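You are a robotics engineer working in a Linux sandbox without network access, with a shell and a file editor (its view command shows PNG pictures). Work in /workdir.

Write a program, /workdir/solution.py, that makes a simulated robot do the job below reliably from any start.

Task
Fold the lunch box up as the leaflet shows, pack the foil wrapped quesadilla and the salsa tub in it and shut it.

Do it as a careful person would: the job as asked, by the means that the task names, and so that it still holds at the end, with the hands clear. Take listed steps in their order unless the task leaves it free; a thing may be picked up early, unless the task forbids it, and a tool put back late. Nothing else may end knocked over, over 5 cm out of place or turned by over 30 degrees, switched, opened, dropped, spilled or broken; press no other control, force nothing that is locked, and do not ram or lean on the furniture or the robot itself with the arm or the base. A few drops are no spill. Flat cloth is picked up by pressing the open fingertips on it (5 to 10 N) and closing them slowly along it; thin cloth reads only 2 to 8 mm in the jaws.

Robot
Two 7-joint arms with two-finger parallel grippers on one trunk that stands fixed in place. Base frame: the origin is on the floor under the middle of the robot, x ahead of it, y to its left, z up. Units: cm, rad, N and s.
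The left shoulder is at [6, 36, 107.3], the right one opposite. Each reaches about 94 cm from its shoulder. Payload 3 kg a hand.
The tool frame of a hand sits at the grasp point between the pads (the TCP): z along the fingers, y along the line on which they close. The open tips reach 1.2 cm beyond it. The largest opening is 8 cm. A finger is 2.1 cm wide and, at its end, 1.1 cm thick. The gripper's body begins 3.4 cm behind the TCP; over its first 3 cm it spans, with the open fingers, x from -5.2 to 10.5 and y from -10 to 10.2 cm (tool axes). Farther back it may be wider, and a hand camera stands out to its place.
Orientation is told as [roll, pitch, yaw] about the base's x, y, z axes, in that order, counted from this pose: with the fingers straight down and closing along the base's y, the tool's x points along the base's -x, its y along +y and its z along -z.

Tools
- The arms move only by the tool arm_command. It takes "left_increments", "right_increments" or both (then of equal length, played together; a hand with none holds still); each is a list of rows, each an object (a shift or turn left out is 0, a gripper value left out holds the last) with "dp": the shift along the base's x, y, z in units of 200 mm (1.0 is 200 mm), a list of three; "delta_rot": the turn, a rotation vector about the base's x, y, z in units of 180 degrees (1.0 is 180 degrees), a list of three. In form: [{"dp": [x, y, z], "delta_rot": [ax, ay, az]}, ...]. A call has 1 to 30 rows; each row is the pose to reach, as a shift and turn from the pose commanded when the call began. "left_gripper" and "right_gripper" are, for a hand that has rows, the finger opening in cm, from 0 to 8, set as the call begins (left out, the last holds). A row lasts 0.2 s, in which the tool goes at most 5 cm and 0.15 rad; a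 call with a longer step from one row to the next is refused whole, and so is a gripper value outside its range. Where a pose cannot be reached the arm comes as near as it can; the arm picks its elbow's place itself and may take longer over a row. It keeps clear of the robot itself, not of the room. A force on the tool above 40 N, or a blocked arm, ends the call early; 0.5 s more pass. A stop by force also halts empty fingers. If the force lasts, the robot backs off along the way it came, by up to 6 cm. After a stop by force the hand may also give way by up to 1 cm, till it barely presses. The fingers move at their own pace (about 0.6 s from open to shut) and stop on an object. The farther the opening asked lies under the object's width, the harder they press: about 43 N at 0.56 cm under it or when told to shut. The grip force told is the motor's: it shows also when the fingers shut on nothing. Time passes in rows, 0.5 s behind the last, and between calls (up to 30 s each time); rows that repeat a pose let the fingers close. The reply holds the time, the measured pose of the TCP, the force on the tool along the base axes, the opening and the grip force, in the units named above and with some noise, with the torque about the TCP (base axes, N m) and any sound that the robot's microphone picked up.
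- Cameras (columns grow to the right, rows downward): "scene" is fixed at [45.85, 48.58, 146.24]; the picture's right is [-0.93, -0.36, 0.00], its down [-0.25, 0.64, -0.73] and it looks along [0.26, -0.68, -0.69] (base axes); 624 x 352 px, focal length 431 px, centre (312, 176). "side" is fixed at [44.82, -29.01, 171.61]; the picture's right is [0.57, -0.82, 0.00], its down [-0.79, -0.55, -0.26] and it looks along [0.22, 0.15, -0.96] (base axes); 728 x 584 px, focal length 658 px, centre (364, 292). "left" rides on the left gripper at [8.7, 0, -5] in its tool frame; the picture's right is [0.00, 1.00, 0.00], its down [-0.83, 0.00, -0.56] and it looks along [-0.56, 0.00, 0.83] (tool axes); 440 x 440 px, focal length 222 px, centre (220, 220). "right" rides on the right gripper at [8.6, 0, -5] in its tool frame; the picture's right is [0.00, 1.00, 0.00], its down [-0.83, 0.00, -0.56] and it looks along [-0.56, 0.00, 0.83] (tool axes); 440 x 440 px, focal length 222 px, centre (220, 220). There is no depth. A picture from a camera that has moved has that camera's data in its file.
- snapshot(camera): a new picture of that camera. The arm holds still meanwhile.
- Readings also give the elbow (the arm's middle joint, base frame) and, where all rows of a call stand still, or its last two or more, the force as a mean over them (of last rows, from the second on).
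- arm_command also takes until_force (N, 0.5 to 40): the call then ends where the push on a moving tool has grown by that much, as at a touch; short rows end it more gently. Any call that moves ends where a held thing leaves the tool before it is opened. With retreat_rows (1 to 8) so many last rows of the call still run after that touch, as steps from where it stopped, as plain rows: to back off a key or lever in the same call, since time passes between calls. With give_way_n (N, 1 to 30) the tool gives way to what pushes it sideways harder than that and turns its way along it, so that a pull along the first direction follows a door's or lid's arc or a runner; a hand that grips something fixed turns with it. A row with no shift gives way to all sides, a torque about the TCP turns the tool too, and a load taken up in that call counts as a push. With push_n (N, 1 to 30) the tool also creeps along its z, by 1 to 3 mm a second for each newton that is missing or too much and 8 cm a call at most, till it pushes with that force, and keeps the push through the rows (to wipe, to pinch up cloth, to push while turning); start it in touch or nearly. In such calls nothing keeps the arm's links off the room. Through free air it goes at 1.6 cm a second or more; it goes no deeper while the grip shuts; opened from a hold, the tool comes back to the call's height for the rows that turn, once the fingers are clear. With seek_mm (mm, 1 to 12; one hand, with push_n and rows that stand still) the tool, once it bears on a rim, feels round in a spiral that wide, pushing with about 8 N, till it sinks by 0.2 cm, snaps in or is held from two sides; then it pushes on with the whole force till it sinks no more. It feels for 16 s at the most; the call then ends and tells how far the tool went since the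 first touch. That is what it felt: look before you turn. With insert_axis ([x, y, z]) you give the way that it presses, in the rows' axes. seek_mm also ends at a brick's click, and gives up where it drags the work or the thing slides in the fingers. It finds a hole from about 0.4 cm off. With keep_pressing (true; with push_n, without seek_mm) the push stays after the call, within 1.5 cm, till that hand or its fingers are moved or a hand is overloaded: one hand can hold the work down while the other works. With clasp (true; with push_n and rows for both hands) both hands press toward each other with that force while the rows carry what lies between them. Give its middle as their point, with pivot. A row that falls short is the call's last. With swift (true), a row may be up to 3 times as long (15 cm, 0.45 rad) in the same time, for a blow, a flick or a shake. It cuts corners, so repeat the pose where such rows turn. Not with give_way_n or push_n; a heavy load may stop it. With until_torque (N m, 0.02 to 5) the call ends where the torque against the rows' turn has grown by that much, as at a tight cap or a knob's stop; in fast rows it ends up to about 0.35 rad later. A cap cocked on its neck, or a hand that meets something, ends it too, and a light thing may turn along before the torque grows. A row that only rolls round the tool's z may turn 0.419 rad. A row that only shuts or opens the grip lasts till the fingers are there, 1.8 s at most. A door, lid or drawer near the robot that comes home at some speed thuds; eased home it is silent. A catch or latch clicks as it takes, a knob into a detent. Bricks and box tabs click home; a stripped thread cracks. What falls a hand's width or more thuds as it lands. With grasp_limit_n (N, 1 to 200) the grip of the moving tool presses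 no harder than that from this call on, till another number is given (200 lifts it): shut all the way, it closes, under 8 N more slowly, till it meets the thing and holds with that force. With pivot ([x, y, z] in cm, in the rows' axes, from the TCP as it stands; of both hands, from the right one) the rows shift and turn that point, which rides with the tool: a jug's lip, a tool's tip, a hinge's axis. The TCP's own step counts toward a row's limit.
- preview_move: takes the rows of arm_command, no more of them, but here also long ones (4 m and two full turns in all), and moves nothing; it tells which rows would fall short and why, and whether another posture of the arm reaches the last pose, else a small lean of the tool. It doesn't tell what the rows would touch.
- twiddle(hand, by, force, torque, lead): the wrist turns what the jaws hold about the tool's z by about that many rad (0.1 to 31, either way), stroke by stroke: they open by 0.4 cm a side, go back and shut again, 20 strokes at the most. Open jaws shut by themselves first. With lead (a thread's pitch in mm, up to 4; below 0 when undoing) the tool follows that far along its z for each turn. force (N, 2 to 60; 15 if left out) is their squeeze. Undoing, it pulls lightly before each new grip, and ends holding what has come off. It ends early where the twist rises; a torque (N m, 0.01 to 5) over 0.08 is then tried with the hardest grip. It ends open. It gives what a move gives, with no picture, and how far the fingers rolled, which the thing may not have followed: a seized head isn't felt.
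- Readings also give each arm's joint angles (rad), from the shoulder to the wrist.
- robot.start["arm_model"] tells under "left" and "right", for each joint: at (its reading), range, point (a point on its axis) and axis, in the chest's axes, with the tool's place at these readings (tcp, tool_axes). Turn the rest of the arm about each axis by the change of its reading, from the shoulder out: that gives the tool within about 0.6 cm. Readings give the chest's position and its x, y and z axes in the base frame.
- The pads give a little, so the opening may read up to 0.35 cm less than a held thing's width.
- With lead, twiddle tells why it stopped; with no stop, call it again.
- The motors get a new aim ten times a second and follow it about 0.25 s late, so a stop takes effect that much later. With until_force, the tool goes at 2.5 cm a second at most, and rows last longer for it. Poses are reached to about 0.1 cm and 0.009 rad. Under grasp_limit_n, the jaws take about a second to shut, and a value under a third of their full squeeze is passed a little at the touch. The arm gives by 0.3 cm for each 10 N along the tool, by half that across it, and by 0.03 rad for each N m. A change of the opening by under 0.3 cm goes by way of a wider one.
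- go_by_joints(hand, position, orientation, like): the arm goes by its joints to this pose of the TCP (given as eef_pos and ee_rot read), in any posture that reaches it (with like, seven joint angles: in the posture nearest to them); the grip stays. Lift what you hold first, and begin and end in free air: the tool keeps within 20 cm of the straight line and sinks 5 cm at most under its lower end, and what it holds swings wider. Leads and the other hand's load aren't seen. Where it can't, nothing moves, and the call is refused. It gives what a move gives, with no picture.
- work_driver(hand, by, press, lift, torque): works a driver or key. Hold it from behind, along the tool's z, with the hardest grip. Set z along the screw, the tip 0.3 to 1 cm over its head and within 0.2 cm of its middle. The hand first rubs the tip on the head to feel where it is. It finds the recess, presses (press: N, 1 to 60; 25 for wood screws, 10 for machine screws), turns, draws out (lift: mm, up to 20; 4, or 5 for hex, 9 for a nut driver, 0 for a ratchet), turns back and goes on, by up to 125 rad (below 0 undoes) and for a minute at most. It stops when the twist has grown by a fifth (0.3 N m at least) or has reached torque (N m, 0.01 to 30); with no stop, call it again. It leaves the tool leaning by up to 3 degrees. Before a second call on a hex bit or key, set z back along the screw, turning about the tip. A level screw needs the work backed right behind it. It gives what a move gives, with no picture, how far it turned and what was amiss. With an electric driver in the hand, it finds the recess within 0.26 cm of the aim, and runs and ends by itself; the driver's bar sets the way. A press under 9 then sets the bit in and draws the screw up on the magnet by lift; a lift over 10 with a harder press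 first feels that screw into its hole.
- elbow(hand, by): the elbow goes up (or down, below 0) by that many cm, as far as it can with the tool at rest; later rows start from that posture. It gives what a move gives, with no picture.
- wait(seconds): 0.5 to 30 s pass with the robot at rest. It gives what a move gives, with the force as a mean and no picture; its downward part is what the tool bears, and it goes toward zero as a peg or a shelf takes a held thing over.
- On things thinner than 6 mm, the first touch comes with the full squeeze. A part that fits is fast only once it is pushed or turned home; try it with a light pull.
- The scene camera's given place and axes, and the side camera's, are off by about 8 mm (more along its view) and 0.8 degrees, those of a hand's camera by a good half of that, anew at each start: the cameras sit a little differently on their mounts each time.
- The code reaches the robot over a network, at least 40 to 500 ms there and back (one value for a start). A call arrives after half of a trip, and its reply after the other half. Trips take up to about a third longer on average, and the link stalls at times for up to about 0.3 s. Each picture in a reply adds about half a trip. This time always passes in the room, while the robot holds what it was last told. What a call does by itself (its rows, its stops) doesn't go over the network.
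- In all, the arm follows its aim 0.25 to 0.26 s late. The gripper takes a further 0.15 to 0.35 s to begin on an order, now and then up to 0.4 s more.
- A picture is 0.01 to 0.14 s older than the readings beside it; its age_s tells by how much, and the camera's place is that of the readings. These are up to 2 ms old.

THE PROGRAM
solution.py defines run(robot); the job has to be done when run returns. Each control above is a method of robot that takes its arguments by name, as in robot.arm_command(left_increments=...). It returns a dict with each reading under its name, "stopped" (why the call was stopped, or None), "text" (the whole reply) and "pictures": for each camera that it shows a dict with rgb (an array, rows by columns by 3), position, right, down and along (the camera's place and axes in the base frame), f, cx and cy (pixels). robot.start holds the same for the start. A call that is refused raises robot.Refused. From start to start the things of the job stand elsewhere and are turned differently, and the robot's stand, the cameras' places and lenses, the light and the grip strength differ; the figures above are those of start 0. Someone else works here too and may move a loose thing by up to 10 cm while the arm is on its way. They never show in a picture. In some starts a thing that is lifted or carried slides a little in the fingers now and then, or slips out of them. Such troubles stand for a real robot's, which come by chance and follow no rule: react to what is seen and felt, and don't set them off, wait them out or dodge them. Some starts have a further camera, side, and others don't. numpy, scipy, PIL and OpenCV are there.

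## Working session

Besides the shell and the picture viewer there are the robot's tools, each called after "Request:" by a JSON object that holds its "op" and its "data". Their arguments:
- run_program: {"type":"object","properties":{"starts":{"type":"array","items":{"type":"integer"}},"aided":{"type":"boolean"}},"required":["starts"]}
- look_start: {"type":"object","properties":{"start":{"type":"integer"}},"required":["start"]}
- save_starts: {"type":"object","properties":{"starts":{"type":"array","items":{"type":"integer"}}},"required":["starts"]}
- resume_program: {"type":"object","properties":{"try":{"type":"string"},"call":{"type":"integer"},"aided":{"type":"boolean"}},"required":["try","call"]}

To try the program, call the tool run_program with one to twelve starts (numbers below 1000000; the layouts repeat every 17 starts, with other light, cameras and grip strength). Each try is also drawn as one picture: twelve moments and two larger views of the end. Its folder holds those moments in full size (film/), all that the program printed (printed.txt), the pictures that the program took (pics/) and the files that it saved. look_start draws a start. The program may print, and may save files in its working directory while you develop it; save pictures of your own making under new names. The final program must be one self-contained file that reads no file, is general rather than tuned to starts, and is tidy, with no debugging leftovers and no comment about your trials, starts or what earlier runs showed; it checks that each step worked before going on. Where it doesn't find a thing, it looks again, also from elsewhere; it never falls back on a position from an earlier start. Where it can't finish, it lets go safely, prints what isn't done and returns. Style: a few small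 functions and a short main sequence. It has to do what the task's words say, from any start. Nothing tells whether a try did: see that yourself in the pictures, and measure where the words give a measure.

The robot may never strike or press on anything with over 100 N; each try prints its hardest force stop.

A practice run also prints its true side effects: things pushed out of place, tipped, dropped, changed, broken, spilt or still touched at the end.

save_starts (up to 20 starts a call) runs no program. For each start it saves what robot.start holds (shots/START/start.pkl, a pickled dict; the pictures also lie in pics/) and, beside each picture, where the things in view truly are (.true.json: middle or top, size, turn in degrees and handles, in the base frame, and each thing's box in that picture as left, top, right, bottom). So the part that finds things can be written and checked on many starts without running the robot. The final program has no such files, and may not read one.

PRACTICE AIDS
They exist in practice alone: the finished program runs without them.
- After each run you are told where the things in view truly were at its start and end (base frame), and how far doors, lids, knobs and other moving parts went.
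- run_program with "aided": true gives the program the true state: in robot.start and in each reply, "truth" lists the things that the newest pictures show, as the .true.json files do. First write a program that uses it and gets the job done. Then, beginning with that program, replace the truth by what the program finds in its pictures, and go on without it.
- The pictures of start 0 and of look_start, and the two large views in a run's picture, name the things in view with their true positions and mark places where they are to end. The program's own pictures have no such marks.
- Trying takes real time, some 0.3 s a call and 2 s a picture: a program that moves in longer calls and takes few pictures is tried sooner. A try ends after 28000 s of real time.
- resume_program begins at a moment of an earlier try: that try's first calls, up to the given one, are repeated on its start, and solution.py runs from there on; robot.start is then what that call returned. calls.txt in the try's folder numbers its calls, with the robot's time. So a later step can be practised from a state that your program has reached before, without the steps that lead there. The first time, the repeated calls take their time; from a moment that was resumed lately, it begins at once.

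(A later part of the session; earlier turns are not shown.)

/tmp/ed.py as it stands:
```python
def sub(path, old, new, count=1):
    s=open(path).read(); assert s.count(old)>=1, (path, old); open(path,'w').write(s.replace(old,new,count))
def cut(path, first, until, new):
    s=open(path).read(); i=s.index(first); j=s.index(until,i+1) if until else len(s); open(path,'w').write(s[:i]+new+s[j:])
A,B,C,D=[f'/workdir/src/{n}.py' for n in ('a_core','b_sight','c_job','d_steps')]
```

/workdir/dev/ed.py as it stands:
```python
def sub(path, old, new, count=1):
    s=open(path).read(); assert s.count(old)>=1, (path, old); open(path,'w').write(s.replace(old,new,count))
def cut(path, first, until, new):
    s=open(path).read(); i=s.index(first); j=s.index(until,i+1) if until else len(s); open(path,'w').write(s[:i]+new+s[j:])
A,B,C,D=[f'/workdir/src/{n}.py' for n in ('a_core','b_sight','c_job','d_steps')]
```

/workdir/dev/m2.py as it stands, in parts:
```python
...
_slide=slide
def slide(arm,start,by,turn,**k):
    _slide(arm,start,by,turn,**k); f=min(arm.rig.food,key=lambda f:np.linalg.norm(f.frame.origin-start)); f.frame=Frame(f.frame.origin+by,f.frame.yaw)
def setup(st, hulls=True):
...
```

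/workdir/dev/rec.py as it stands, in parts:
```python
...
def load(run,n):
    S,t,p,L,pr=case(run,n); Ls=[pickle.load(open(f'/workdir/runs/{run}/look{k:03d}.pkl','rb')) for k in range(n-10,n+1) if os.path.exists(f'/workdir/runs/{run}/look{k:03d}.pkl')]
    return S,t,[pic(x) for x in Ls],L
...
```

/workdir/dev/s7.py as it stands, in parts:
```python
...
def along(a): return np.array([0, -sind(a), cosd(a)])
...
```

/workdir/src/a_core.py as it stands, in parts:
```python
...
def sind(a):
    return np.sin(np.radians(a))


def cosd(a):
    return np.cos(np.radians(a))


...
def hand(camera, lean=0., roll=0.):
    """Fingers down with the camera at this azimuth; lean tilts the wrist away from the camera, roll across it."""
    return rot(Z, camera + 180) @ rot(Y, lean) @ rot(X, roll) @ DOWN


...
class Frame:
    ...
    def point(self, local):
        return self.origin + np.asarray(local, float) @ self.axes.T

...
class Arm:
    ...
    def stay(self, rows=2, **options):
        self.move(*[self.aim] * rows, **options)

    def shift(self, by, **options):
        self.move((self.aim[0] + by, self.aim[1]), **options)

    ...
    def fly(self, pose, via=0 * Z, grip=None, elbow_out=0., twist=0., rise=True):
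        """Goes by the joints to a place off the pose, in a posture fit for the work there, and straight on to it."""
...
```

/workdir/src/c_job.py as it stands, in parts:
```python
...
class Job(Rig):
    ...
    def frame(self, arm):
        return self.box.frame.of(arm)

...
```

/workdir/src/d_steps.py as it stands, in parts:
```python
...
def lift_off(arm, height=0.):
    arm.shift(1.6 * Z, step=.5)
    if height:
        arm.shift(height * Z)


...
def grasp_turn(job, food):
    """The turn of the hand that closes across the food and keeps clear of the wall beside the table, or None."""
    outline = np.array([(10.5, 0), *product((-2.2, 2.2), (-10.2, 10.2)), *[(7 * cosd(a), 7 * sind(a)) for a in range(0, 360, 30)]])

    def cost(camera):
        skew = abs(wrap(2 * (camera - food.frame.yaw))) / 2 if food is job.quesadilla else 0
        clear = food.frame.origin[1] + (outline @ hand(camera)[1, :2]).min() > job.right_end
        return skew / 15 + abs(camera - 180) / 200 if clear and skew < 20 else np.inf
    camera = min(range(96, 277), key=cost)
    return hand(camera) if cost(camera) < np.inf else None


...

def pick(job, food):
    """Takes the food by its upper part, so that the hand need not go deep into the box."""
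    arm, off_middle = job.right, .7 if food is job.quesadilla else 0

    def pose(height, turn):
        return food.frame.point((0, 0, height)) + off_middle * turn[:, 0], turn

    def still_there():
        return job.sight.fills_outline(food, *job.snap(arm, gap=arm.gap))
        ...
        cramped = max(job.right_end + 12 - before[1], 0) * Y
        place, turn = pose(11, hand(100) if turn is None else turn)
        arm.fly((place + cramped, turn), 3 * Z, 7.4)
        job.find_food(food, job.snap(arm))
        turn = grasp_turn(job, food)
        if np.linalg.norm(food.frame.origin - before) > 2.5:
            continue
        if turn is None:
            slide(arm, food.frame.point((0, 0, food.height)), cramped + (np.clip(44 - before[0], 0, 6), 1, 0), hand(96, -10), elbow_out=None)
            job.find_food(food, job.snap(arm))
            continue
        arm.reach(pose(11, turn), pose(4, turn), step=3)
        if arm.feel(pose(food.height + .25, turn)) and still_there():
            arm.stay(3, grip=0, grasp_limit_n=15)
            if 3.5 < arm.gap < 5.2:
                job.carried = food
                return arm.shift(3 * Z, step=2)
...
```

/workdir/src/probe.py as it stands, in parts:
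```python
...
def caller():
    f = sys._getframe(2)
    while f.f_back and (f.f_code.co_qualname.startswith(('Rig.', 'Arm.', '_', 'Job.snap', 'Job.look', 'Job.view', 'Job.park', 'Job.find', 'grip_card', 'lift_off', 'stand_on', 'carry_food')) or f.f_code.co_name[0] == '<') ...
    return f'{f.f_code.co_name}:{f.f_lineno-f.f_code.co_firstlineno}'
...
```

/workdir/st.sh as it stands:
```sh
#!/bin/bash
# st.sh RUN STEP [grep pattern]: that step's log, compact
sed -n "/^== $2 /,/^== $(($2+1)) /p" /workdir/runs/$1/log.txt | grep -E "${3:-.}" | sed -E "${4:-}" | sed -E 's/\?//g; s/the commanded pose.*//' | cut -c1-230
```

```bash
cd /workdir; for s in 7 8 10; do echo "#### $s"; ./st.sh 093_start$s 0 'feel_table:4|FIT feel'; ./st.sh 093_start$s 1 . 's/ l\[[^|]* r\[/ r[/' | head -34; done | cut -c1-200
```

```text
#### 7
   FIT feel_table:8 lunch box q=0.91 err [-0.02 -0.02  0.02] 0.3 prior [ 0.04 -0.01]
== 1 test t 38.0
[24] call:1 r[15.9 2.9 24.2] F[-0.1 -0.6 -0.2] g7.44 |  @38.1,-20.1,-79 Q[51.6, -40.3, 74.8]-141 T[36.2, -51.5, 75.0]-162
[25] call:1 r[24.5 -6.6 14.0] F[0.8 -1.1 1.0] g7.44 |  @38.1,-20.1,-79 Q[51.6, -40.3, 74.8]-141 T[36.2, -51.5, 75.0]-162
[26] call:1 r[24.4 -6.6 11.0] F[0.2 0.3 0.0] g7.44 |  @38.1,-20.1,-79 Q[51.6, -40.3, 74.8]-141 T[36.2, -51.5, 75.0]-162
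[27] call:1 |  @38.1,-20.1,-79 Q[51.6, -40.3, 74.8]-141 T[36.2, -51.5, 75.0]-162
   FIT pick:14 salsa tub q=0.86 err [ 0.01 -0.03  0.02] 162.2 prior [0.22 0.03]
[28] call:1 r[24.5 -6.6 12.3] F[0.1 0.3 0.4] g7.44 |  @38.1,-20.1,-79 Q[51.6, -40.3, 74.8]-141 T[36.2, -51.5, 75.0]-162
[29] call:1 r[24.5 -6.6 12.3] F[-0.4 -0.3 0.4] g0.01 |  @38.1,-20.1,-79 Q[51.6, -40.3, 74.8]-141 T[36.2, -51.5, 75.0]-162
[30] call:1 r[30.4 -7.9 12.4] F[-0.2 0.2 -0.3] g0.01 |  @38.1,-20.1,-79 Q[51.6, -40.3, 74.8]-141 T[36.2, -51.5, 75.0]-162
[31] call:1 r[30.2 -7.9 4.7] F[-0.6 0.6 0.2] g0.01 |  @38.1,-20.1,-79 Q[51.6, -40.3, 74.8]-141 T[36.2, -51.5, 75.0]-162
   STOP stopped in row 2 (right hand): the arm was blocked; 
   FAILED check:2 stopped in row 2 (right hand): the arm was blocked; 
[32] call:1 |  @38.1,-20.1,-79 Q[51.6, -40.3, 74.8]-141 T[36.2, -51.5, 75.0]-162
[33] call:1 l[26.2 17.3 30.2] F[0.3 0.6 -0.2] g7.98 |  @38.1,-20.1,-79 Q[51.6, -40.3, 74.8]-141 T[36.2, -51.5, 75.0]-162
[34] call:1 l[26.3 17.3 36.2] F[-0.2 -0.1 -0.4] g7.98 |  @38.1,-20.1,-79 Q[51.6, -40.3, 74.8]-141 T[36.2, -51.5, 75.0]-162
[35] call:1 |  @38.1,-20.1,-79 Q[51.6, -40.3, 74.8]-141 T[36.2, -51.5, 75.0]-162
[36] call:1 |  @38.1,-20.1,-79 Q[51.6, -40.3, 74.8]-141 T[36.2, -51.5, 75.0]-162
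[37] call:1 r[30.2 -8.0 5.8] F[0.2 -0.0 0.2] g0.01 |  @38.1,-20.1,-79 Q[51.6, -40.3, 74.8]-141 T[36.2, -51.5, 75.0]-162
[38] call:1 r[29.2 -7.9 11.6] F[0.4 0.5 0.2] g0.01 |  @38.1,-20.1,-79 Q[51.6, -40.3, 74.8]-141 T[36.2, -51.5, 75.0]-162
[39] call:1 r[29.2 -7.8 24.2] F[0.1 -0.5 -0.6] g0.01 |  @38.1,-20.1,-79 Q[51.6, -40.3, 74.8]-141 T[36.2, -51.5, 75.0]-162
[40] call:1 l[26.3 17.2 29.2] F[0.1 -0.4 -0.6] g7.98 |  @38.1,-20.1,-79 Q[51.6, -40.3, 74.8]-141 T[36.2, -51.5, 75.0]-162
[41] call:1 r[29.1 -7.8 29.3] F[0.4 0.0 -0.8] g0.01 |  @38.1,-20.1,-79 Q[51.6, -40.3, 74.8]-141 T[36.2, -51.5, 75.0]-162
[42] call:1 r[29.1 -7.8 29.3] F[-0.0 0.4 -0.2] g7.94 |  @38.1,-20.1,-79 Q[51.6, -40.3, 74.8]-141 T[36.2, -51.5, 75.0]-162
[43] call:1 r[10.9 10.0 29.2] F[-0.0 -0.2 -0.2] g7.94 |  @38.1,-20.1,-79 Q[51.6, -40.3, 74.8]-141 T[36.2, -51.5, 75.0]-162
[44] call:1 r[11.1 10.0 29.2] F[0.3 0.6 0.6] g7.94 |  @38.1,-20.1,-79 Q[51.6, -40.3, 74.8]-141 T[36.2, -51.5, 75.0]-162
[45] call:1 |  @38.1,-20.1,-79 Q[51.6, -40.3, 74.8]-141 T[36.2, -51.5, 75.0]-162
[46] call:1 |  @38.1,-20.1,-79 Q[51.6, -40.3, 74.8]-141 T[36.2, -51.5, 75.0]-162
[47] call:1 r[11.1 10.0 29.2] F[-0.1 -0.4 0.6] g7.94 |  @38.1,-20.1,-79 Q[51.6, -40.3, 74.8]-141 T[36.2, -51.5, 75.0]-162
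[48] call:1 |  @38.1,-20.1,-79 Q[51.6, -40.3, 74.8]-141 T[36.2, -51.5, 75.0]-162
[49] call:1 |  @38.1,-20.1,-79 Q[51.6, -40.3, 74.8]-141 T[36.2, -51.5, 75.0]-162
[50] call:1 |  @38.1,-20.1,-79 Q[51.6, -40.3, 74.8]-141 T[36.2, -51.5, 75.0]-162
[51] call:1 |  @38.1,-20.1,-79 Q[51.6, -40.3, 74.8]-141 T[36.2, -51.5, 75.0]-162
[52] call:1 |  @38.1,-20.1,-79 Q[51.6, -40.3, 74.8]-141 T[36.2, -51.5, 75.0]-162
[53] call:1 r[11.1 10.0 29.2] F[-0.1 -0.1 -0.5] g7.94 |  @38.1,-20.1,-79 Q[51.6, -40.3, 74.8]-141 T[36.2, -51.5, 75.0]-162
#### 8
   FIT feel_table:8 lunch box q=0.96 err [-0.03 -0.   -0.02] 0.2 prior [ 0.02 -0.02]
== 1 test t 35.8
[23] call:1 r[9.4 11.9 24.2] F[-0.1 -0.2 -0.7] g7.43 |  @50.5,-14.7,-134 Q[42.0, -39.7, 74.8]109 T[47.0, -58.0, 75.0]-121
[24] call:1 r[28.3 22.4 14.0] F[-0.1 0.4 0.3] g7.43 |  @50.5,-14.7,-134 Q[42.0, -39.7, 74.8]109 T[47.0, -58.0, 75.0]-121
[25] call:1 r[28.2 22.3 11.1] F[-0.6 0.4 -0.3] g7.43 |  @50.5,-14.7,-134 Q[42.0, -39.7, 74.8]109 T[47.0, -58.0, 75.0]-121
[26] call:1 |  @50.5,-14.7,-134 Q[42.0, -39.7, 74.8]109 T[47.0, -58.0, 75.0]-121
   FIT pick:14 salsa tub q=0.83 err [-0.13 -0.11 -0.02] 121.0 prior [-0.24 -0.38]
[27] call:1 r[28.2 22.3 12.4] F[0.9 0.4 0.0] g7.43 |  @50.5,-14.7,-134 Q[42.0, -39.7, 74.8]109 T[47.0, -58.0, 75.0]-121
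[28] call:1 r[28.2 22.3 12.5] F[0.4 0.6 0.4] g0.00 |  @50.5,-14.7,-134 Q[42.0, -39.7, 74.8]109 T[47.0, -58.0, 75.0]-121
[29] call:1 r[33.4 27.5 12.4] F[-0.9 -0.4 0.6] g0.00 |  @50.5,-14.7,-134 Q[42.0, -39.7, 74.8]109 T[47.0, -58.0, 75.0]-121
[30] call:1 r[33.5 27.3 4.2] F[-0.1 0.1 0.3] g0.00 |  @50.5,-14.7,-134 Q[42.0, -39.7, 74.8]109 T[47.0, -58.0, 75.0]-121
[31] call:1 r[33.5 27.3 3.4] F[1.1 0.2 2.2] g0.00 |  @50.5,-14.7,-134 Q[42.0, -39.7, 74.8]109 T[47.0, -58.0, 75.0]-121
[32] call:1 r[27.5 21.6 3.3] F[1.2 -0.4 3.8] g0.00 |  @50.5,-14.7,-134 Q[42.0, -39.7, 74.8]109 T[47.1, -50.7, 75.3]-120
[33] call:1 r[27.5 21.6 4.9] F[0.9 0.5 -0.4] g0.00 |  @50.5,-14.7,-134 Q[42.0, -39.7, 74.8]109 T[47.1, -50.5, 75.0]-120
[34] call:1 r[27.5 21.5 12.9] F[0.2 0.6 0.0] g0.00 |  @50.5,-14.7,-134 Q[42.0, -39.7, 74.8]109 T[47.1, -50.5, 75.0]-120
[35] call:1 |  @50.5,-14.7,-134 Q[42.0, -39.7, 74.8]109 T[47.1, -50.5, 75.0]-120
   FIT pick:20 salsa tub q=0.86 err [-0.09 -0.02 -0.02] 119.7 prior [-0.14  0.04]
[36] call:1 r[27.5 21.5 14.0] F[-0.1 0.1 0.1] g0.00 |  @50.5,-14.7,-134 Q[42.0, -39.7, 74.8]109 T[47.1, -50.5, 75.0]-120
[37] call:1 r[27.5 21.5 14.0] F[0.1 -0.8 0.5] g7.39 |  @50.5,-14.7,-134 Q[42.0, -39.7, 74.8]109 T[47.1, -50.5, 75.0]-120
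[38] call:1 r[28.1 22.4 14.0] F[0.4 -0.4 0.7] g7.39 |  @50.5,-14.7,-134 Q[42.0, -39.7, 74.8]109 T[47.1, -50.5, 75.0]-120
[39] call:1 r[28.3 22.4 10.9] F[0.4 0.7 0.6] g7.39 |  @50.5,-14.7,-134 Q[42.0, -39.7, 74.8]109 T[47.1, -50.5, 75.0]-120
[40] call:1 |  @50.5,-14.7,-134 Q[42.0, -39.7, 74.8]109 T[47.1, -50.5, 75.0]-120
   FIT pick:14 salsa tub q=0.86 err [-0.01 -0.02 -0.02] 120.2 prior [-0.14  0.04]
[41] call:1 r[28.1 22.4 4.0] F[0.6 -0.7 1.1] g7.39 |  @50.5,-14.7,-134 Q[42.0, -39.7, 74.8]109 T[47.1, -50.5, 75.0]-120
[42] call:1 r[28.2 22.4 2.3] F[-0.7 -0.1 0.4] g7.39 |  @50.5,-14.7,-134 Q[42.0, -39.7, 74.8]109 T[47.1, -50.5, 75.0]-120
[43] call:1 |  @50.5,-14.7,-134 Q[42.0, -39.7, 74.8]109 T[47.1, -50.5, 75.0]-120
[44] call:1 r[28.2 22.4 2.3] F[0.5 0.3 -1.2] g4.10 |  @50.5,-14.7,-134 Q[42.0, -39.7, 74.8]109 T[47.1, -50.5, 75.0]-119
[45] call:1 r[28.2 22.4 5.3] F[-0.4 -0.7 0.3] g4.10 |  @50.5,-14.7,-134 Q[42.0, -39.7, 74.8]109 T[47.1, -50.5, 78.0]-119
[46] call:1 r[18.1 21.8 5.2] F[-0.1 0.6 -0.3] g4.10 |  @50.5,-14.7,-134 Q[42.0, -39.7, 74.8]109 T[53.7, -42.9, 77.9]-119
[47] call:1 r[18.2 21.9 4.1] F[0.1 0.1 -0.5] g4.10 |  @50.5,-14.7,-134 Q[42.0, -39.7, 74.8]109 T[53.7, -43.0, 76.8]-119
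[48] call:1 r[18.1 21.9 2.2] F[0.2 -0.4 3.5] g4.10 |  @50.5,-14.7,-134 Q[42.0, -39.7, 74.8]109 T[53.8, -43.0, 75.0]-119
[49] call:1 r[18.1 21.9 2.3] F[0.0 0.0 0.1] g4.71 |  @50.5,-14.7,-134 Q[42.0, -39.7, 74.8]109 T[53.8, -43.0, 75.0]-119
[50] call:1 r[18.2 21.8 6.1] F[0.3 0.1 0.1] g4.71 |  @50.5,-14.7,-134 Q[42.0, -39.7, 74.8]109 T[53.8, -43.0, 75.0]-119
[51] call:1 r[18.3 21.8 12.1] F[-0.4 -0.3 -0.1] g4.71 |  @50.5,-14.7,-134 Q[42.0, -39.7, 74.8]109 T[53.8, -43.0, 75.0]-119
[52] call:1 |  @50.5,-14.7,-134 Q[42.0, -39.7, 74.8]109 T[53.8, -43.0, 75.0]-119
#### 10
   FIT feel_table:8 lunch box q=0.95 err [ 0.11  0.02 -0.01] -0.1 prior [ 0.11 -0.02]
== 1 test t 44.2
[24] call:1 r[5.4 -14.2 24.1] F[-0.9 -0.2 0.3] g7.41 |  @53.8,-22.2,-13 Q[48.8, -44.0, 74.8]-19 T[38.9, -34.1, 75.0]96
[25] call:1 r[-0.9 -18.4 14.0] F[0.1 -0.3 0.8] g7.41 |  @53.8,-22.2,-13 Q[48.8, -44.0, 74.8]-19 T[38.9, -34.1, 75.0]96
[26] call:1 r[-0.8 -18.3 11.1] F[-0.5 0.1 -0.2] g7.41 |  @53.8,-22.2,-13 Q[48.8, -44.0, 74.8]-19 T[38.9, -34.1, 75.0]96
[27] call:1 |  @53.8,-22.2,-13 Q[48.8, -44.0, 74.8]-19 T[38.9, -34.1, 75.0]96
   FIT pick:14 quesadilla q=0.88 err [ 0.08  0.07 -0.01] 0.0 prior [-0.  0.]
[28] call:1 r[-0.8 -18.4 12.1] F[-0.1 -0.8 0.1] g7.41 |  @53.8,-22.2,-13 Q[48.8, -44.0, 74.8]-19 T[38.9, -34.1, 75.0]96
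[29] call:1 r[-0.8 -18.4 12.1] F[-0.3 -0.4 -0.4] g0.01 |  @53.8,-22.2,-13 Q[48.8, -44.0, 74.8]-19 T[38.9, -34.1, 75.0]96
[30] call:1 r[0.1 -22.4 12.1] F[-0.7 0.2 -0.9] g0.01 |  @53.8,-22.2,-13 Q[48.8, -44.0, 74.8]-19 T[38.9, -34.1, 75.0]96
[31] call:1 r[0.1 -22.3 4.1] F[-1.3 -0.8 1.2] g0.01 |  @53.8,-22.2,-13 Q[48.8, -44.0, 74.8]-19 T[38.9, -34.1, 75.0]96
[32] call:1 r[0.1 -22.2 3.0] F[-0.2 0.5 3.1] g0.01 |  @53.8,-22.2,-13 Q[48.8, -44.0, 74.8]-19 T[38.9, -34.1, 75.0]96
[33] call:1 r[-0.9 -18.1 3.0] F[1.1 -0.8 2.0] g0.01 |  @53.8,-22.2,-13 Q[48.9, -40.9, 74.8]-19 T[38.9, -34.1, 75.0]96
[34] call:1 r[-0.9 -18.1 4.5] F[0.2 0.3 0.0] g0.01 |  @53.8,-22.2,-13 Q[48.9, -40.9, 74.8]-19 T[38.9, -34.1, 75.0]96
[35] call:1 r[-0.9 -18.1 12.5] F[1.2 0.6 0.8] g0.01 |  @53.8,-22.2,-13 Q[48.9, -40.9, 74.8]-19 T[38.9, -34.1, 75.0]96
[36] call:1 |  @53.8,-22.2,-13 Q[48.9, -40.9, 74.8]-19 T[38.9, -34.1, 75.0]96
   FIT pick:20 quesadilla q=0.88 err [ 0.02 -0.01 -0.01] 0.3 prior [-0.13  0.06]
[37] call:1 r[-0.9 -18.1 14.0] F[0.3 -1.0 -0.2] g0.01 |  @53.8,-22.2,-13 Q[48.9, -40.9, 74.8]-19 T[38.9, -34.1, 75.0]96
[38] call:1 r[-0.8 -18.2 14.0] F[-0.0 0.1 0.1] g7.45 |  @53.8,-22.2,-13 Q[48.9, -40.9, 74.8]-19 T[38.9, -34.1, 75.0]96
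[39] call:1 r[-1.3 -19.0 14.0] F[-0.1 0.2 0.3] g7.45 |  @53.8,-22.2,-13 Q[48.9, -40.9, 74.8]-19 T[38.9, -34.1, 75.0]96
[40] call:1 r[-1.3 -19.0 11.0] F[0.1 0.2 -0.1] g7.45 |  @53.8,-22.2,-13 Q[48.9, -40.9, 74.8]-19 T[38.9, -34.1, 75.0]96
[41] call:1 |  @53.8,-22.2,-13 Q[48.9, -40.9, 74.8]-19 T[38.9, -34.1, 75.0]96
   FIT pick:14 quesadilla q=0.85 err [ 0.05 -0.12 -0.01] 0.1 prior [ 0.   -0.32]
[42] call:1 r[-1.2 -19.3 4.0] F[0.3 -0.0 0.2] g7.45 |  @53.8,-22.2,-13 Q[48.9, -40.9, 74.8]-19 T[38.9, -34.1, 75.0]96
[43] call:1 r[-1.3 -19.3 1.9] F[-1.1 -0.4 -0.2] g7.45 |  @53.8,-22.2,-13 Q[48.9, -40.9, 74.8]-19 T[38.9, -34.1, 75.0]96
[44] call:1 |  @53.8,-22.2,-13 Q[48.9, -40.9, 74.8]-19 T[38.9, -34.1, 75.0]96
[45] call:1 r[-1.3 -19.3 1.9] F[0.8 -0.1 -0.5] g4.44 |  @53.8,-22.2,-13 Q[48.9, -40.9, 74.8]-19 T[38.9, -34.1, 75.0]96
[46] call:1 r[-1.3 -19.3 4.9] F[-0.4 -1.0 -1.2] g4.44 |  @53.8,-22.2,-13 Q[48.8, -40.9, 77.8]-19 T[38.9, -34.1, 75.0]96
[47] call:1 r[2.7 -18.2 4.9] F[-0.4 -1.2 -0.7] g4.44 |  @53.8,-22.2,-13 Q[53.0, -40.6, 77.8]0 T[38.9, -34.1, 75.0]96
[48] call:1 r[2.7 -18.3 3.9] F[0.5 -1.5 -0.4] g4.44 |  @53.8,-22.2,-13 Q[53.1, -40.6, 76.8]0 T[38.9, -34.1, 75.0]96
[49] call:1 r[2.8 -18.2 2.0] F[1.3 -0.4 -0.7] g4.44 |  @53.8,-22.2,-13 Q[53.1, -40.6, 74.9]0 T[38.9, -34.1, 75.0]96
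   STOP stopped in row 6 (right hand): the force on the tool changed by as much as was asked; 
   FAILED check:2 stopped in row 6 (right hand): the force on the tool changed by as much as was asked; 
[50] call:1 r[2.8 -18.2 2.0] F[0.5 0.6 -0.2] g5.04 |  @53.8,-22.2,-13 Q[53.1, -40.6, 74.8]0 T[38.9, -34.1, 75.0]96
[51] call:1 r[2.7 -18.2 5.9] F[-0.3 0.2 0.3] g5.04 |  @53.8,-22.2,-13 Q[53.1, -40.6, 74.8]0 T[38.9, -34.1, 75.0]96
```

```bash
cd /workdir; sed -i "s/'Job.snap', /'Job.call', 'Job.snap', /" src/probe.py; grep STOP runs/093_start7/log.txt | cut -c1-420 | head -2; V=1 python3 dev/m2.py 7 13 13 2>&1 | grep -E "slide|pick" | head -14 | cut -c1-200; python3 -c "
import pickle,numpy as np
S=pickle.load(open('/workdir/shots/7/start.pkl','rb')); print(np.round(S['arm_model']['right']['range'],2))"
```

```text
   STOP stopped in row 2 (right hand): the arm was blocked; the commanded pose is now the measured one | ked; the commanded pose is now the measured one 0.6 -0.0 -0.1 2.2 0.0 1.0 -1.0 -0.3 0.2 -0.3 2.8 -1.2 0.1 2.0
   STOP stopped in row 2 (right hand): the arm was blocked; the commanded pose is now the measured one | ked; the commanded pose is now the measured one 0.5 -0.0 0.1 2.2 0.0 1.0 -1.0 -0.3 0.2 -0.3 2.8 -1.2 0.1 2.0
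       pick:13<pack:4 ar r [ 45. -27.  88.] q[ 0.2 -0.1  0.   2.7  0.   0.5  0.2] 23.7 -46.4
       pick:13<pack:4 ar r [ 45. -27.  88.] q[ 0.2 -0.1  0.   2.7  0.   0.5  0.2] 23.7 -46.4
       pick:13<pack:4 go r [ 36.2 -46.   88. ] q[-0.3 -0.3  0.   3.   0.   0.4  1.1] 25.7 -51.4
       pick:13<pack:4 ar r [ 36.2 -46.   85. ] q[-0.3 -0.1  0.   3.   0.   0.3  1.1] 37.8 -51.4
       slide:2<pick:19 ar r [ 36.2 -46.   86.4] q[-0.3 -0.2  0.   3.   0.   0.4  1.1] 37.7 -51.4
       slide:2<pick:19 ar r [ 36.2 -46.   86.4] q[-0.3 -0.2  0.   3.   0.   0.4  1.1] 37.7 -51.4
       slide:2<pick:19 go r [ 36.2 -51.5  86.4] q[ 1.6  0.4 -1.8  2.9  0.7  0.3  0.6] 29.8 -55.1
       slide:2<pick:19 ar r [ 36.2 -51.5  78.4] q[ 0.3  0.3 -0.5  2.9  0.6 -0.1  0.7] 33.5 -55.1
       slide:3<pick:19 ar r [ 36.2 -51.5  78.4] q[ 0.3  0.3 -0.5  2.9  0.6 -0.1  0.7] 34.6 -55.1
       slide:4<pick:19 ar r [ 42.2 -45.   78.4] q[ 0.7  0.4 -0.7  2.8  0.6  0.1  0.9] 28.5 -54.8
       lift_off:1<slide:5 ar r [ 42.2 -45.   80. ] q[ 0.8  0.3 -0.8  2.8  0.5  0.1  1. ] 28.4 -48.6
       lift_off:3<slide:5 ar r [ 42.2 -45.   88. ] q[ 1.8  0.3 -1.9  2.8  0.4  0.4  1. ] 28.5 -48.6
       pick:13<pack:4 ar r [ 42.2 -45.   88. ] q[ 1.8  0.3 -1.9  2.8  0.4  0.4  1. ] 28.5 -48.6
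       pick:13<pack:4 go r [ 42.2 -45.   88. ] q[-0.2 -0.1  0.   2.8  0.   0.5 -0.2] 29.4 -57.0
[[-2.86  2.86]
 [-1.73  1.73]
 [-2.86  2.86]
 [ 0.1   3.04]
 [-2.86  2.86]
 [-0.58  3.12]
 [-3.65  2.08]]
```

```bash
cd /workdir; python3 - <<'E'
exec(open('/workdir/dev/ed.py').read())
cut(D,'def slide(','def pick(','''def slide(arm, start, by, turn):
    """Shut fingertips come down on a thing's top and pull it along."""
    for height in (9, 2.6):
        arm.fly((start + height * Z, turn), grip=0)
    arm.stay(12, push_n=3)
    arm.shift(by, step=.3, push_n=3)
    lift_off(arm)
    arm.fly((start + by + 9 * Z, turn), rise=False)


''')
sub(D,'''slide(arm, food.frame.point((0, 0, food.height)), cramped + (np.clip(44 - before[0], 0, 6), 1, 0), hand(96, -10), elbow_out=None)''','''slide(arm, food.frame.point((0, 0, food.height)) - .8 * Y, 4 * Y, hand(96, -6))''')
sub(D,"*[(7 * cosd(a), 7 * sind(a)) for a in range(0, 360, 30)]])","*[(6.5 * cosd(a), 6.5 * sind(a)) for a in range(0, 360, 30)]])")
sub(D,".min() > job.right_end\n",".min() > job.right_end - .7\n")
E
sed -i 's/def slide(arm,start,by,turn,\*\*k)/def slide(arm,start,by,turn)/; s/_slide(arm,start,by,turn,\*\*k)/_slide(arm,start,by,turn)/' dev/m2.py
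python3 dev/m2.py 8,10,7,16,11,12,9,2 1 13 2>&1 | grep -E "ymin|arms=|lim|err|Error|speed|slide" | grep -v -E "ear|bbox/LID" | cut -c1-200; V=1 python3 dev/m2.py 7,8 13 13 2>&1 | grep -E "slide|pick" | head -34 | cut -c1-200;
```

```text
    8 raise_front:15 speed=-0.38;
    8 raise_front:17 j6=0.14; speed=-0.31;
    8 view:2<look:3 j6=0.13; speed=-0.52;
    10 pick:13<set_aside:3 lim=0.09 r 4;
    10 pick:22<set_aside:3 lim=0.09 r 4; j6=0.04;
    10 raise_front:15 speed=-0.38;
    10 raise_front:17 speed=-0.33;
    10 view:2<look:3 j6=0.13; speed=-0.52;
    7 lift_front:10<raise_front:4 j6=0.1; speed=-0.42;
    7 raise_front:15 speed=-0.34;
    7 raise_front:17 j6=0.14; speed=-0.31;
    7 view:2<look:3 j6=0.13; speed=-0.52;
    7 pick:13<pack:4 lim=0.06 r 4;
    7 pick:22<pack:4 lim=0.09 r 4; j6=0.06;
    7 carry_food:2<pack:6 ymin=-57.7; j6=0.1;
    16 lift_front:10<raise_front:4 j6=0.1; speed=-0.42;
    16 raise_front:15 speed=-0.34;
    16 raise_front:17 j6=0.14; speed=-0.31;
    16 view:2<look:3 j6=0.13; speed=-0.52;
    11 raise_front:15 speed=-0.39;
    11 raise_front:17 speed=-0.34;
    11 view:2<look:3 j6=0.13; speed=-0.52;
    12 lay_down:15<set_aside:4 lim=0.08 r 4;
    12 view:2<bring_to_edge:4 lim=0.08 r 4;
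    12 raise_front:15 speed=-0.38;
    12 raise_front:17 j6=0.14; speed=-0.31;
    12 view:2<look:3 j6=0.13; speed=-0.52;
    12 pick:13<pack:4 lim=0.09 r 4;
    12 pick:22<pack:4 lim=0.09 r 4; j6=0.04;
    9 carry_food:2<lay_down:13 lim=0.08 r 4; j6=0.03;
    9 put:7<lay_down:14 lim=0.07 r 4; j6=0.0;
    9 lay_down:15<set_aside:4 lim=0.05 r 4;
    9 view:2<bring_to_edge:4 lim=0.05 r 4;
    9 raise_front:15 speed=-0.38;
    9 raise_front:17 j6=0.14; speed=-0.31;
    9 view:2<look:3 j6=0.13; speed=-0.52;
    9 pick:13<pack:4 lim=0.05 r 4;
    9 pick:22<pack:4 lim=0.05 r 4; j6=0.02;
    9 pick:27<pack:4 lim=0.08 r 4; j6=0.01;
    2 pick:13<set_aside:3 lim=0.09 r 4;
    2 pick:22<set_aside:3 lim=0.09 r 4; j6=0.04;
    2 raise_front:15 speed=-0.38;
    2 raise_front:17 j6=0.14; speed=-0.31;
    2 view:2<look:3 j6=0.13; speed=-0.52;
       pick:13<pack:4 ar r [ 45. -27.  88.] q[ 0.2 -0.1  0.   2.7  0.   0.5  0.2] 23.7 -46.4
       pick:13<pack:4 ar r [ 45. -27.  88.] q[ 0.2 -0.1  0.   2.7  0.   0.5  0.2] 23.7 -46.4
       pick:13<pack:4 go r [ 36.2 -46.   88. ] q[-0.3 -0.3  0.   3.   0.   0.4  0.7] 25.7 -54.1
       pick:13<pack:4 ar r [ 36.2 -46.   85. ] q[-0.3 -0.1  0.   3.   0.   0.3  0.7] 37.8 -54.1
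       pick:22<pack:4 ar r [ 36.2 -51.5  78. ] q[-0.4  0.2 -0.   2.9  0.1  0.1  0.5] 39.8 -59.6
       pick:23<pack:4 ar r [ 36.2 -51.5  76.2] q[-0.4  0.3 -0.   2.9  0.1  0.   0.5] 42.0 -59.6
       pick:24<pack:4 ar r [ 36.2 -51.5  76.2] q[-0.4  0.3 -0.   2.9  0.1  0.   0.5] 42.0 -59.6
       pick:27<pack:4 ar r [ 36.2 -51.5  79.2] q[-0.4  0.2 -0.1  2.9  0.1  0.1  0.5] 42.0 -59.6
    7 pick:13<pack:4 lim=0.06 r 4;
    7 pick:22<pack:4 lim=0.09 r 4; j6=0.06;
    7 pick:23<pack:4 j6=0.0;
    7 pick:24<pack:4 j6=0.0;
    7 pick:27<pack:4 j6=0.05;
       pick:13<pack:4 ar r [ 45. -27.  88.] q[ 0.2 -0.1  0.   2.7  0.   0.5  0.2] 23.7 -46.4
       pick:13<pack:4 ar r [ 45. -27.  88.] q[ 0.2 -0.1  0.   2.7  0.   0.5  0.2] 23.7 -46.4
       pick:13<pack:4 go r [ 47. -51.  88.] q[-0.4  0.  -0.   2.6  0.   0.5  1. ] 25.4 -56.4
       pick:13<pack:4 ar r [ 47. -51.  85.] q[-0.4  0.1 -0.   2.6  0.   0.4  1. ] 40.6 -56.4
       slide:3<pick:19 ar r [ 47. -51.  85.] q[-0.4  0.1 -0.   2.6  0.   0.4  1. ] 40.6 -56.4
       slide:3<pick:19 go r [ 47.  -58.8  85. ] q[-0.5  0.2 -0.   2.5 -0.2  0.4  1.2] 41.2 -62.9
       slide:3<pick:19 ar r [ 47.  -58.8  85. ] q[-0.5  0.2 -0.   2.5 -0.2  0.4  1.2] 43.1 -62.9
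       slide:3<pick:19 go r [ 47.  -58.8  78.6] q[-0.5  0.4 -0.   2.5 -0.3  0.2  1.3] 43.1 -63.0
       slide:4<pick:19 ar r [ 47.  -58.8  78.6] q[-0.5  0.4 -0.   2.5 -0.3  0.2  1.3] 43.2 -62.9
       slide:5<pick:19 ar r [ 47.  -54.8  78.6] q[-0.4  0.3 -0.1  2.6 -0.4  0.2  1.4] 41.6 -62.6
       lift_off:1<slide:6 ar r [ 47.  -54.8  80.2] q[-0.4  0.3 -0.   2.6 -0.3  0.2  1.3] 41.7 -58.9
       slide:7<pick:19 go r [ 47.  -54.8  85. ] q[-0.4  0.1 -0.   2.6 -0.3  0.4  1.3] 41.9 -59.0
       pick:13<pack:4 ar r [ 47.  -54.8  88. ] q[-0.4  0.1  0.   2.6 -0.2  0.4  1.2] 42.3 -58.9
       pick:13<pack:4 ar r [ 47.  -54.8  88. ] q[-0.4  0.1  0.   2.6 -0.2  0.4  1.2] 42.3 -58.9
       pick:13<pack:4 go r [ 47. -51.  88.] q[-0.4  0.  -0.   2.6  0.   0.5  0.2] 40.4 -61.6
       pick:13<pack:4 ar r [ 47. -51.  85.] q[-0.4  0.1 -0.   2.6  0.   0.4  0.2] 40.6 -61.6
       pick:22<pack:4 ar r [ 47. -54.  78.] q[-0.4  0.4 -0.   2.5  0.   0.2  0.2] 41.2 -64.6
       pick:23<pack:4 ar r [ 47.  -54.   76.2] q[-0.4  0.4 -0.   2.5  0.   0.2  0.2] 41.1 -64.6
       pick:24<pack:4 ar r [ 47.  -54.   76.2] q[-0.4  0.4 -0.   2.5  0.   0.2  0.2] 41.1 -64.6
       pick:27<pack:4 ar r [ 47.  -54.   79.2] q[-0.4  0.3 -0.   2.6  0.   0.3  0.2] 41.2 -64.6
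```

```bash
cd /workdir; ls; wc -l src/*.py; cat mkd.sh mk2.sh ov.sh st.sh res.sh
```

```text
__pycache__
dev
lg.sh
mk.sh
mk2.sh
mkd.sh
ov.sh
pics
res.sh
runs
shots
solution.py
src
src_086
src_089
src_090
src_091
src_092
st.sh
start0
  250 src/a_core.py
  237 src/b_sight.py
   80 src/c_job.py
  728 src/d_steps.py
  113 src/probe.py
    5 src/x1.py
    9 src/x2.py
 1422 total
#!/bin/bash
cd /workdir; ./mk2.sh src/a_core.py src/b_sight.py src/c_job.py src/d_steps.py src/probe.py "$@"
#!/bin/bash
cd /workdir; cat "$@" > solution.py; python3 -m py_compile solution.py
#!/bin/bash
# ov.sh RUNNO: overview of all starts of a run
for d in /workdir/runs/$1_start*; do echo "#### $(basename $d): $(tail -1 $d/printed.txt | cut -c1-110)"
awk '/^==/{s=$2" "$3} /^\[/{n=$1; last=$0} /FAILED|STOP|REFUSED|FIT recover lunch/{ if ($0 !~ /force on the tool changed/ && $0 !~ /FAILED.*stopped in row/) print "   ", s, n, substr($0,4,120)} END{sub(/.*\| /,"",last); gsub(/\?/,"",last); print "    END", n, last}' $d/log.txt | cut -c1-190 | head -${2:-9}; done
#!/bin/bash
# st.sh RUN STEP [grep pattern]: that step's log, compact
sed -n "/^== $2 /,/^== $(($2+1)) /p" /workdir/runs/$1/log.txt | grep -E "${3:-.}" | sed -E "${4:-}" | sed -E 's/\?//g; s/the commanded pose.*//' | cut -c1-230
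#!/bin/bash
# res.sh RUN STEP [LAST_STEP] [extra files]: build a dev solution that starts at that step of that run
cd /workdir; (echo "STATE = $(cat runs/$1/state$(printf %02d $2).txt)"; echo "LAST_STEP = ${3:-99}") > /tmp/state.py; ./mkd.sh /tmp/state.py "${@:4}"; grep -o "'call': [0-9]*" /tmp/state.py
```

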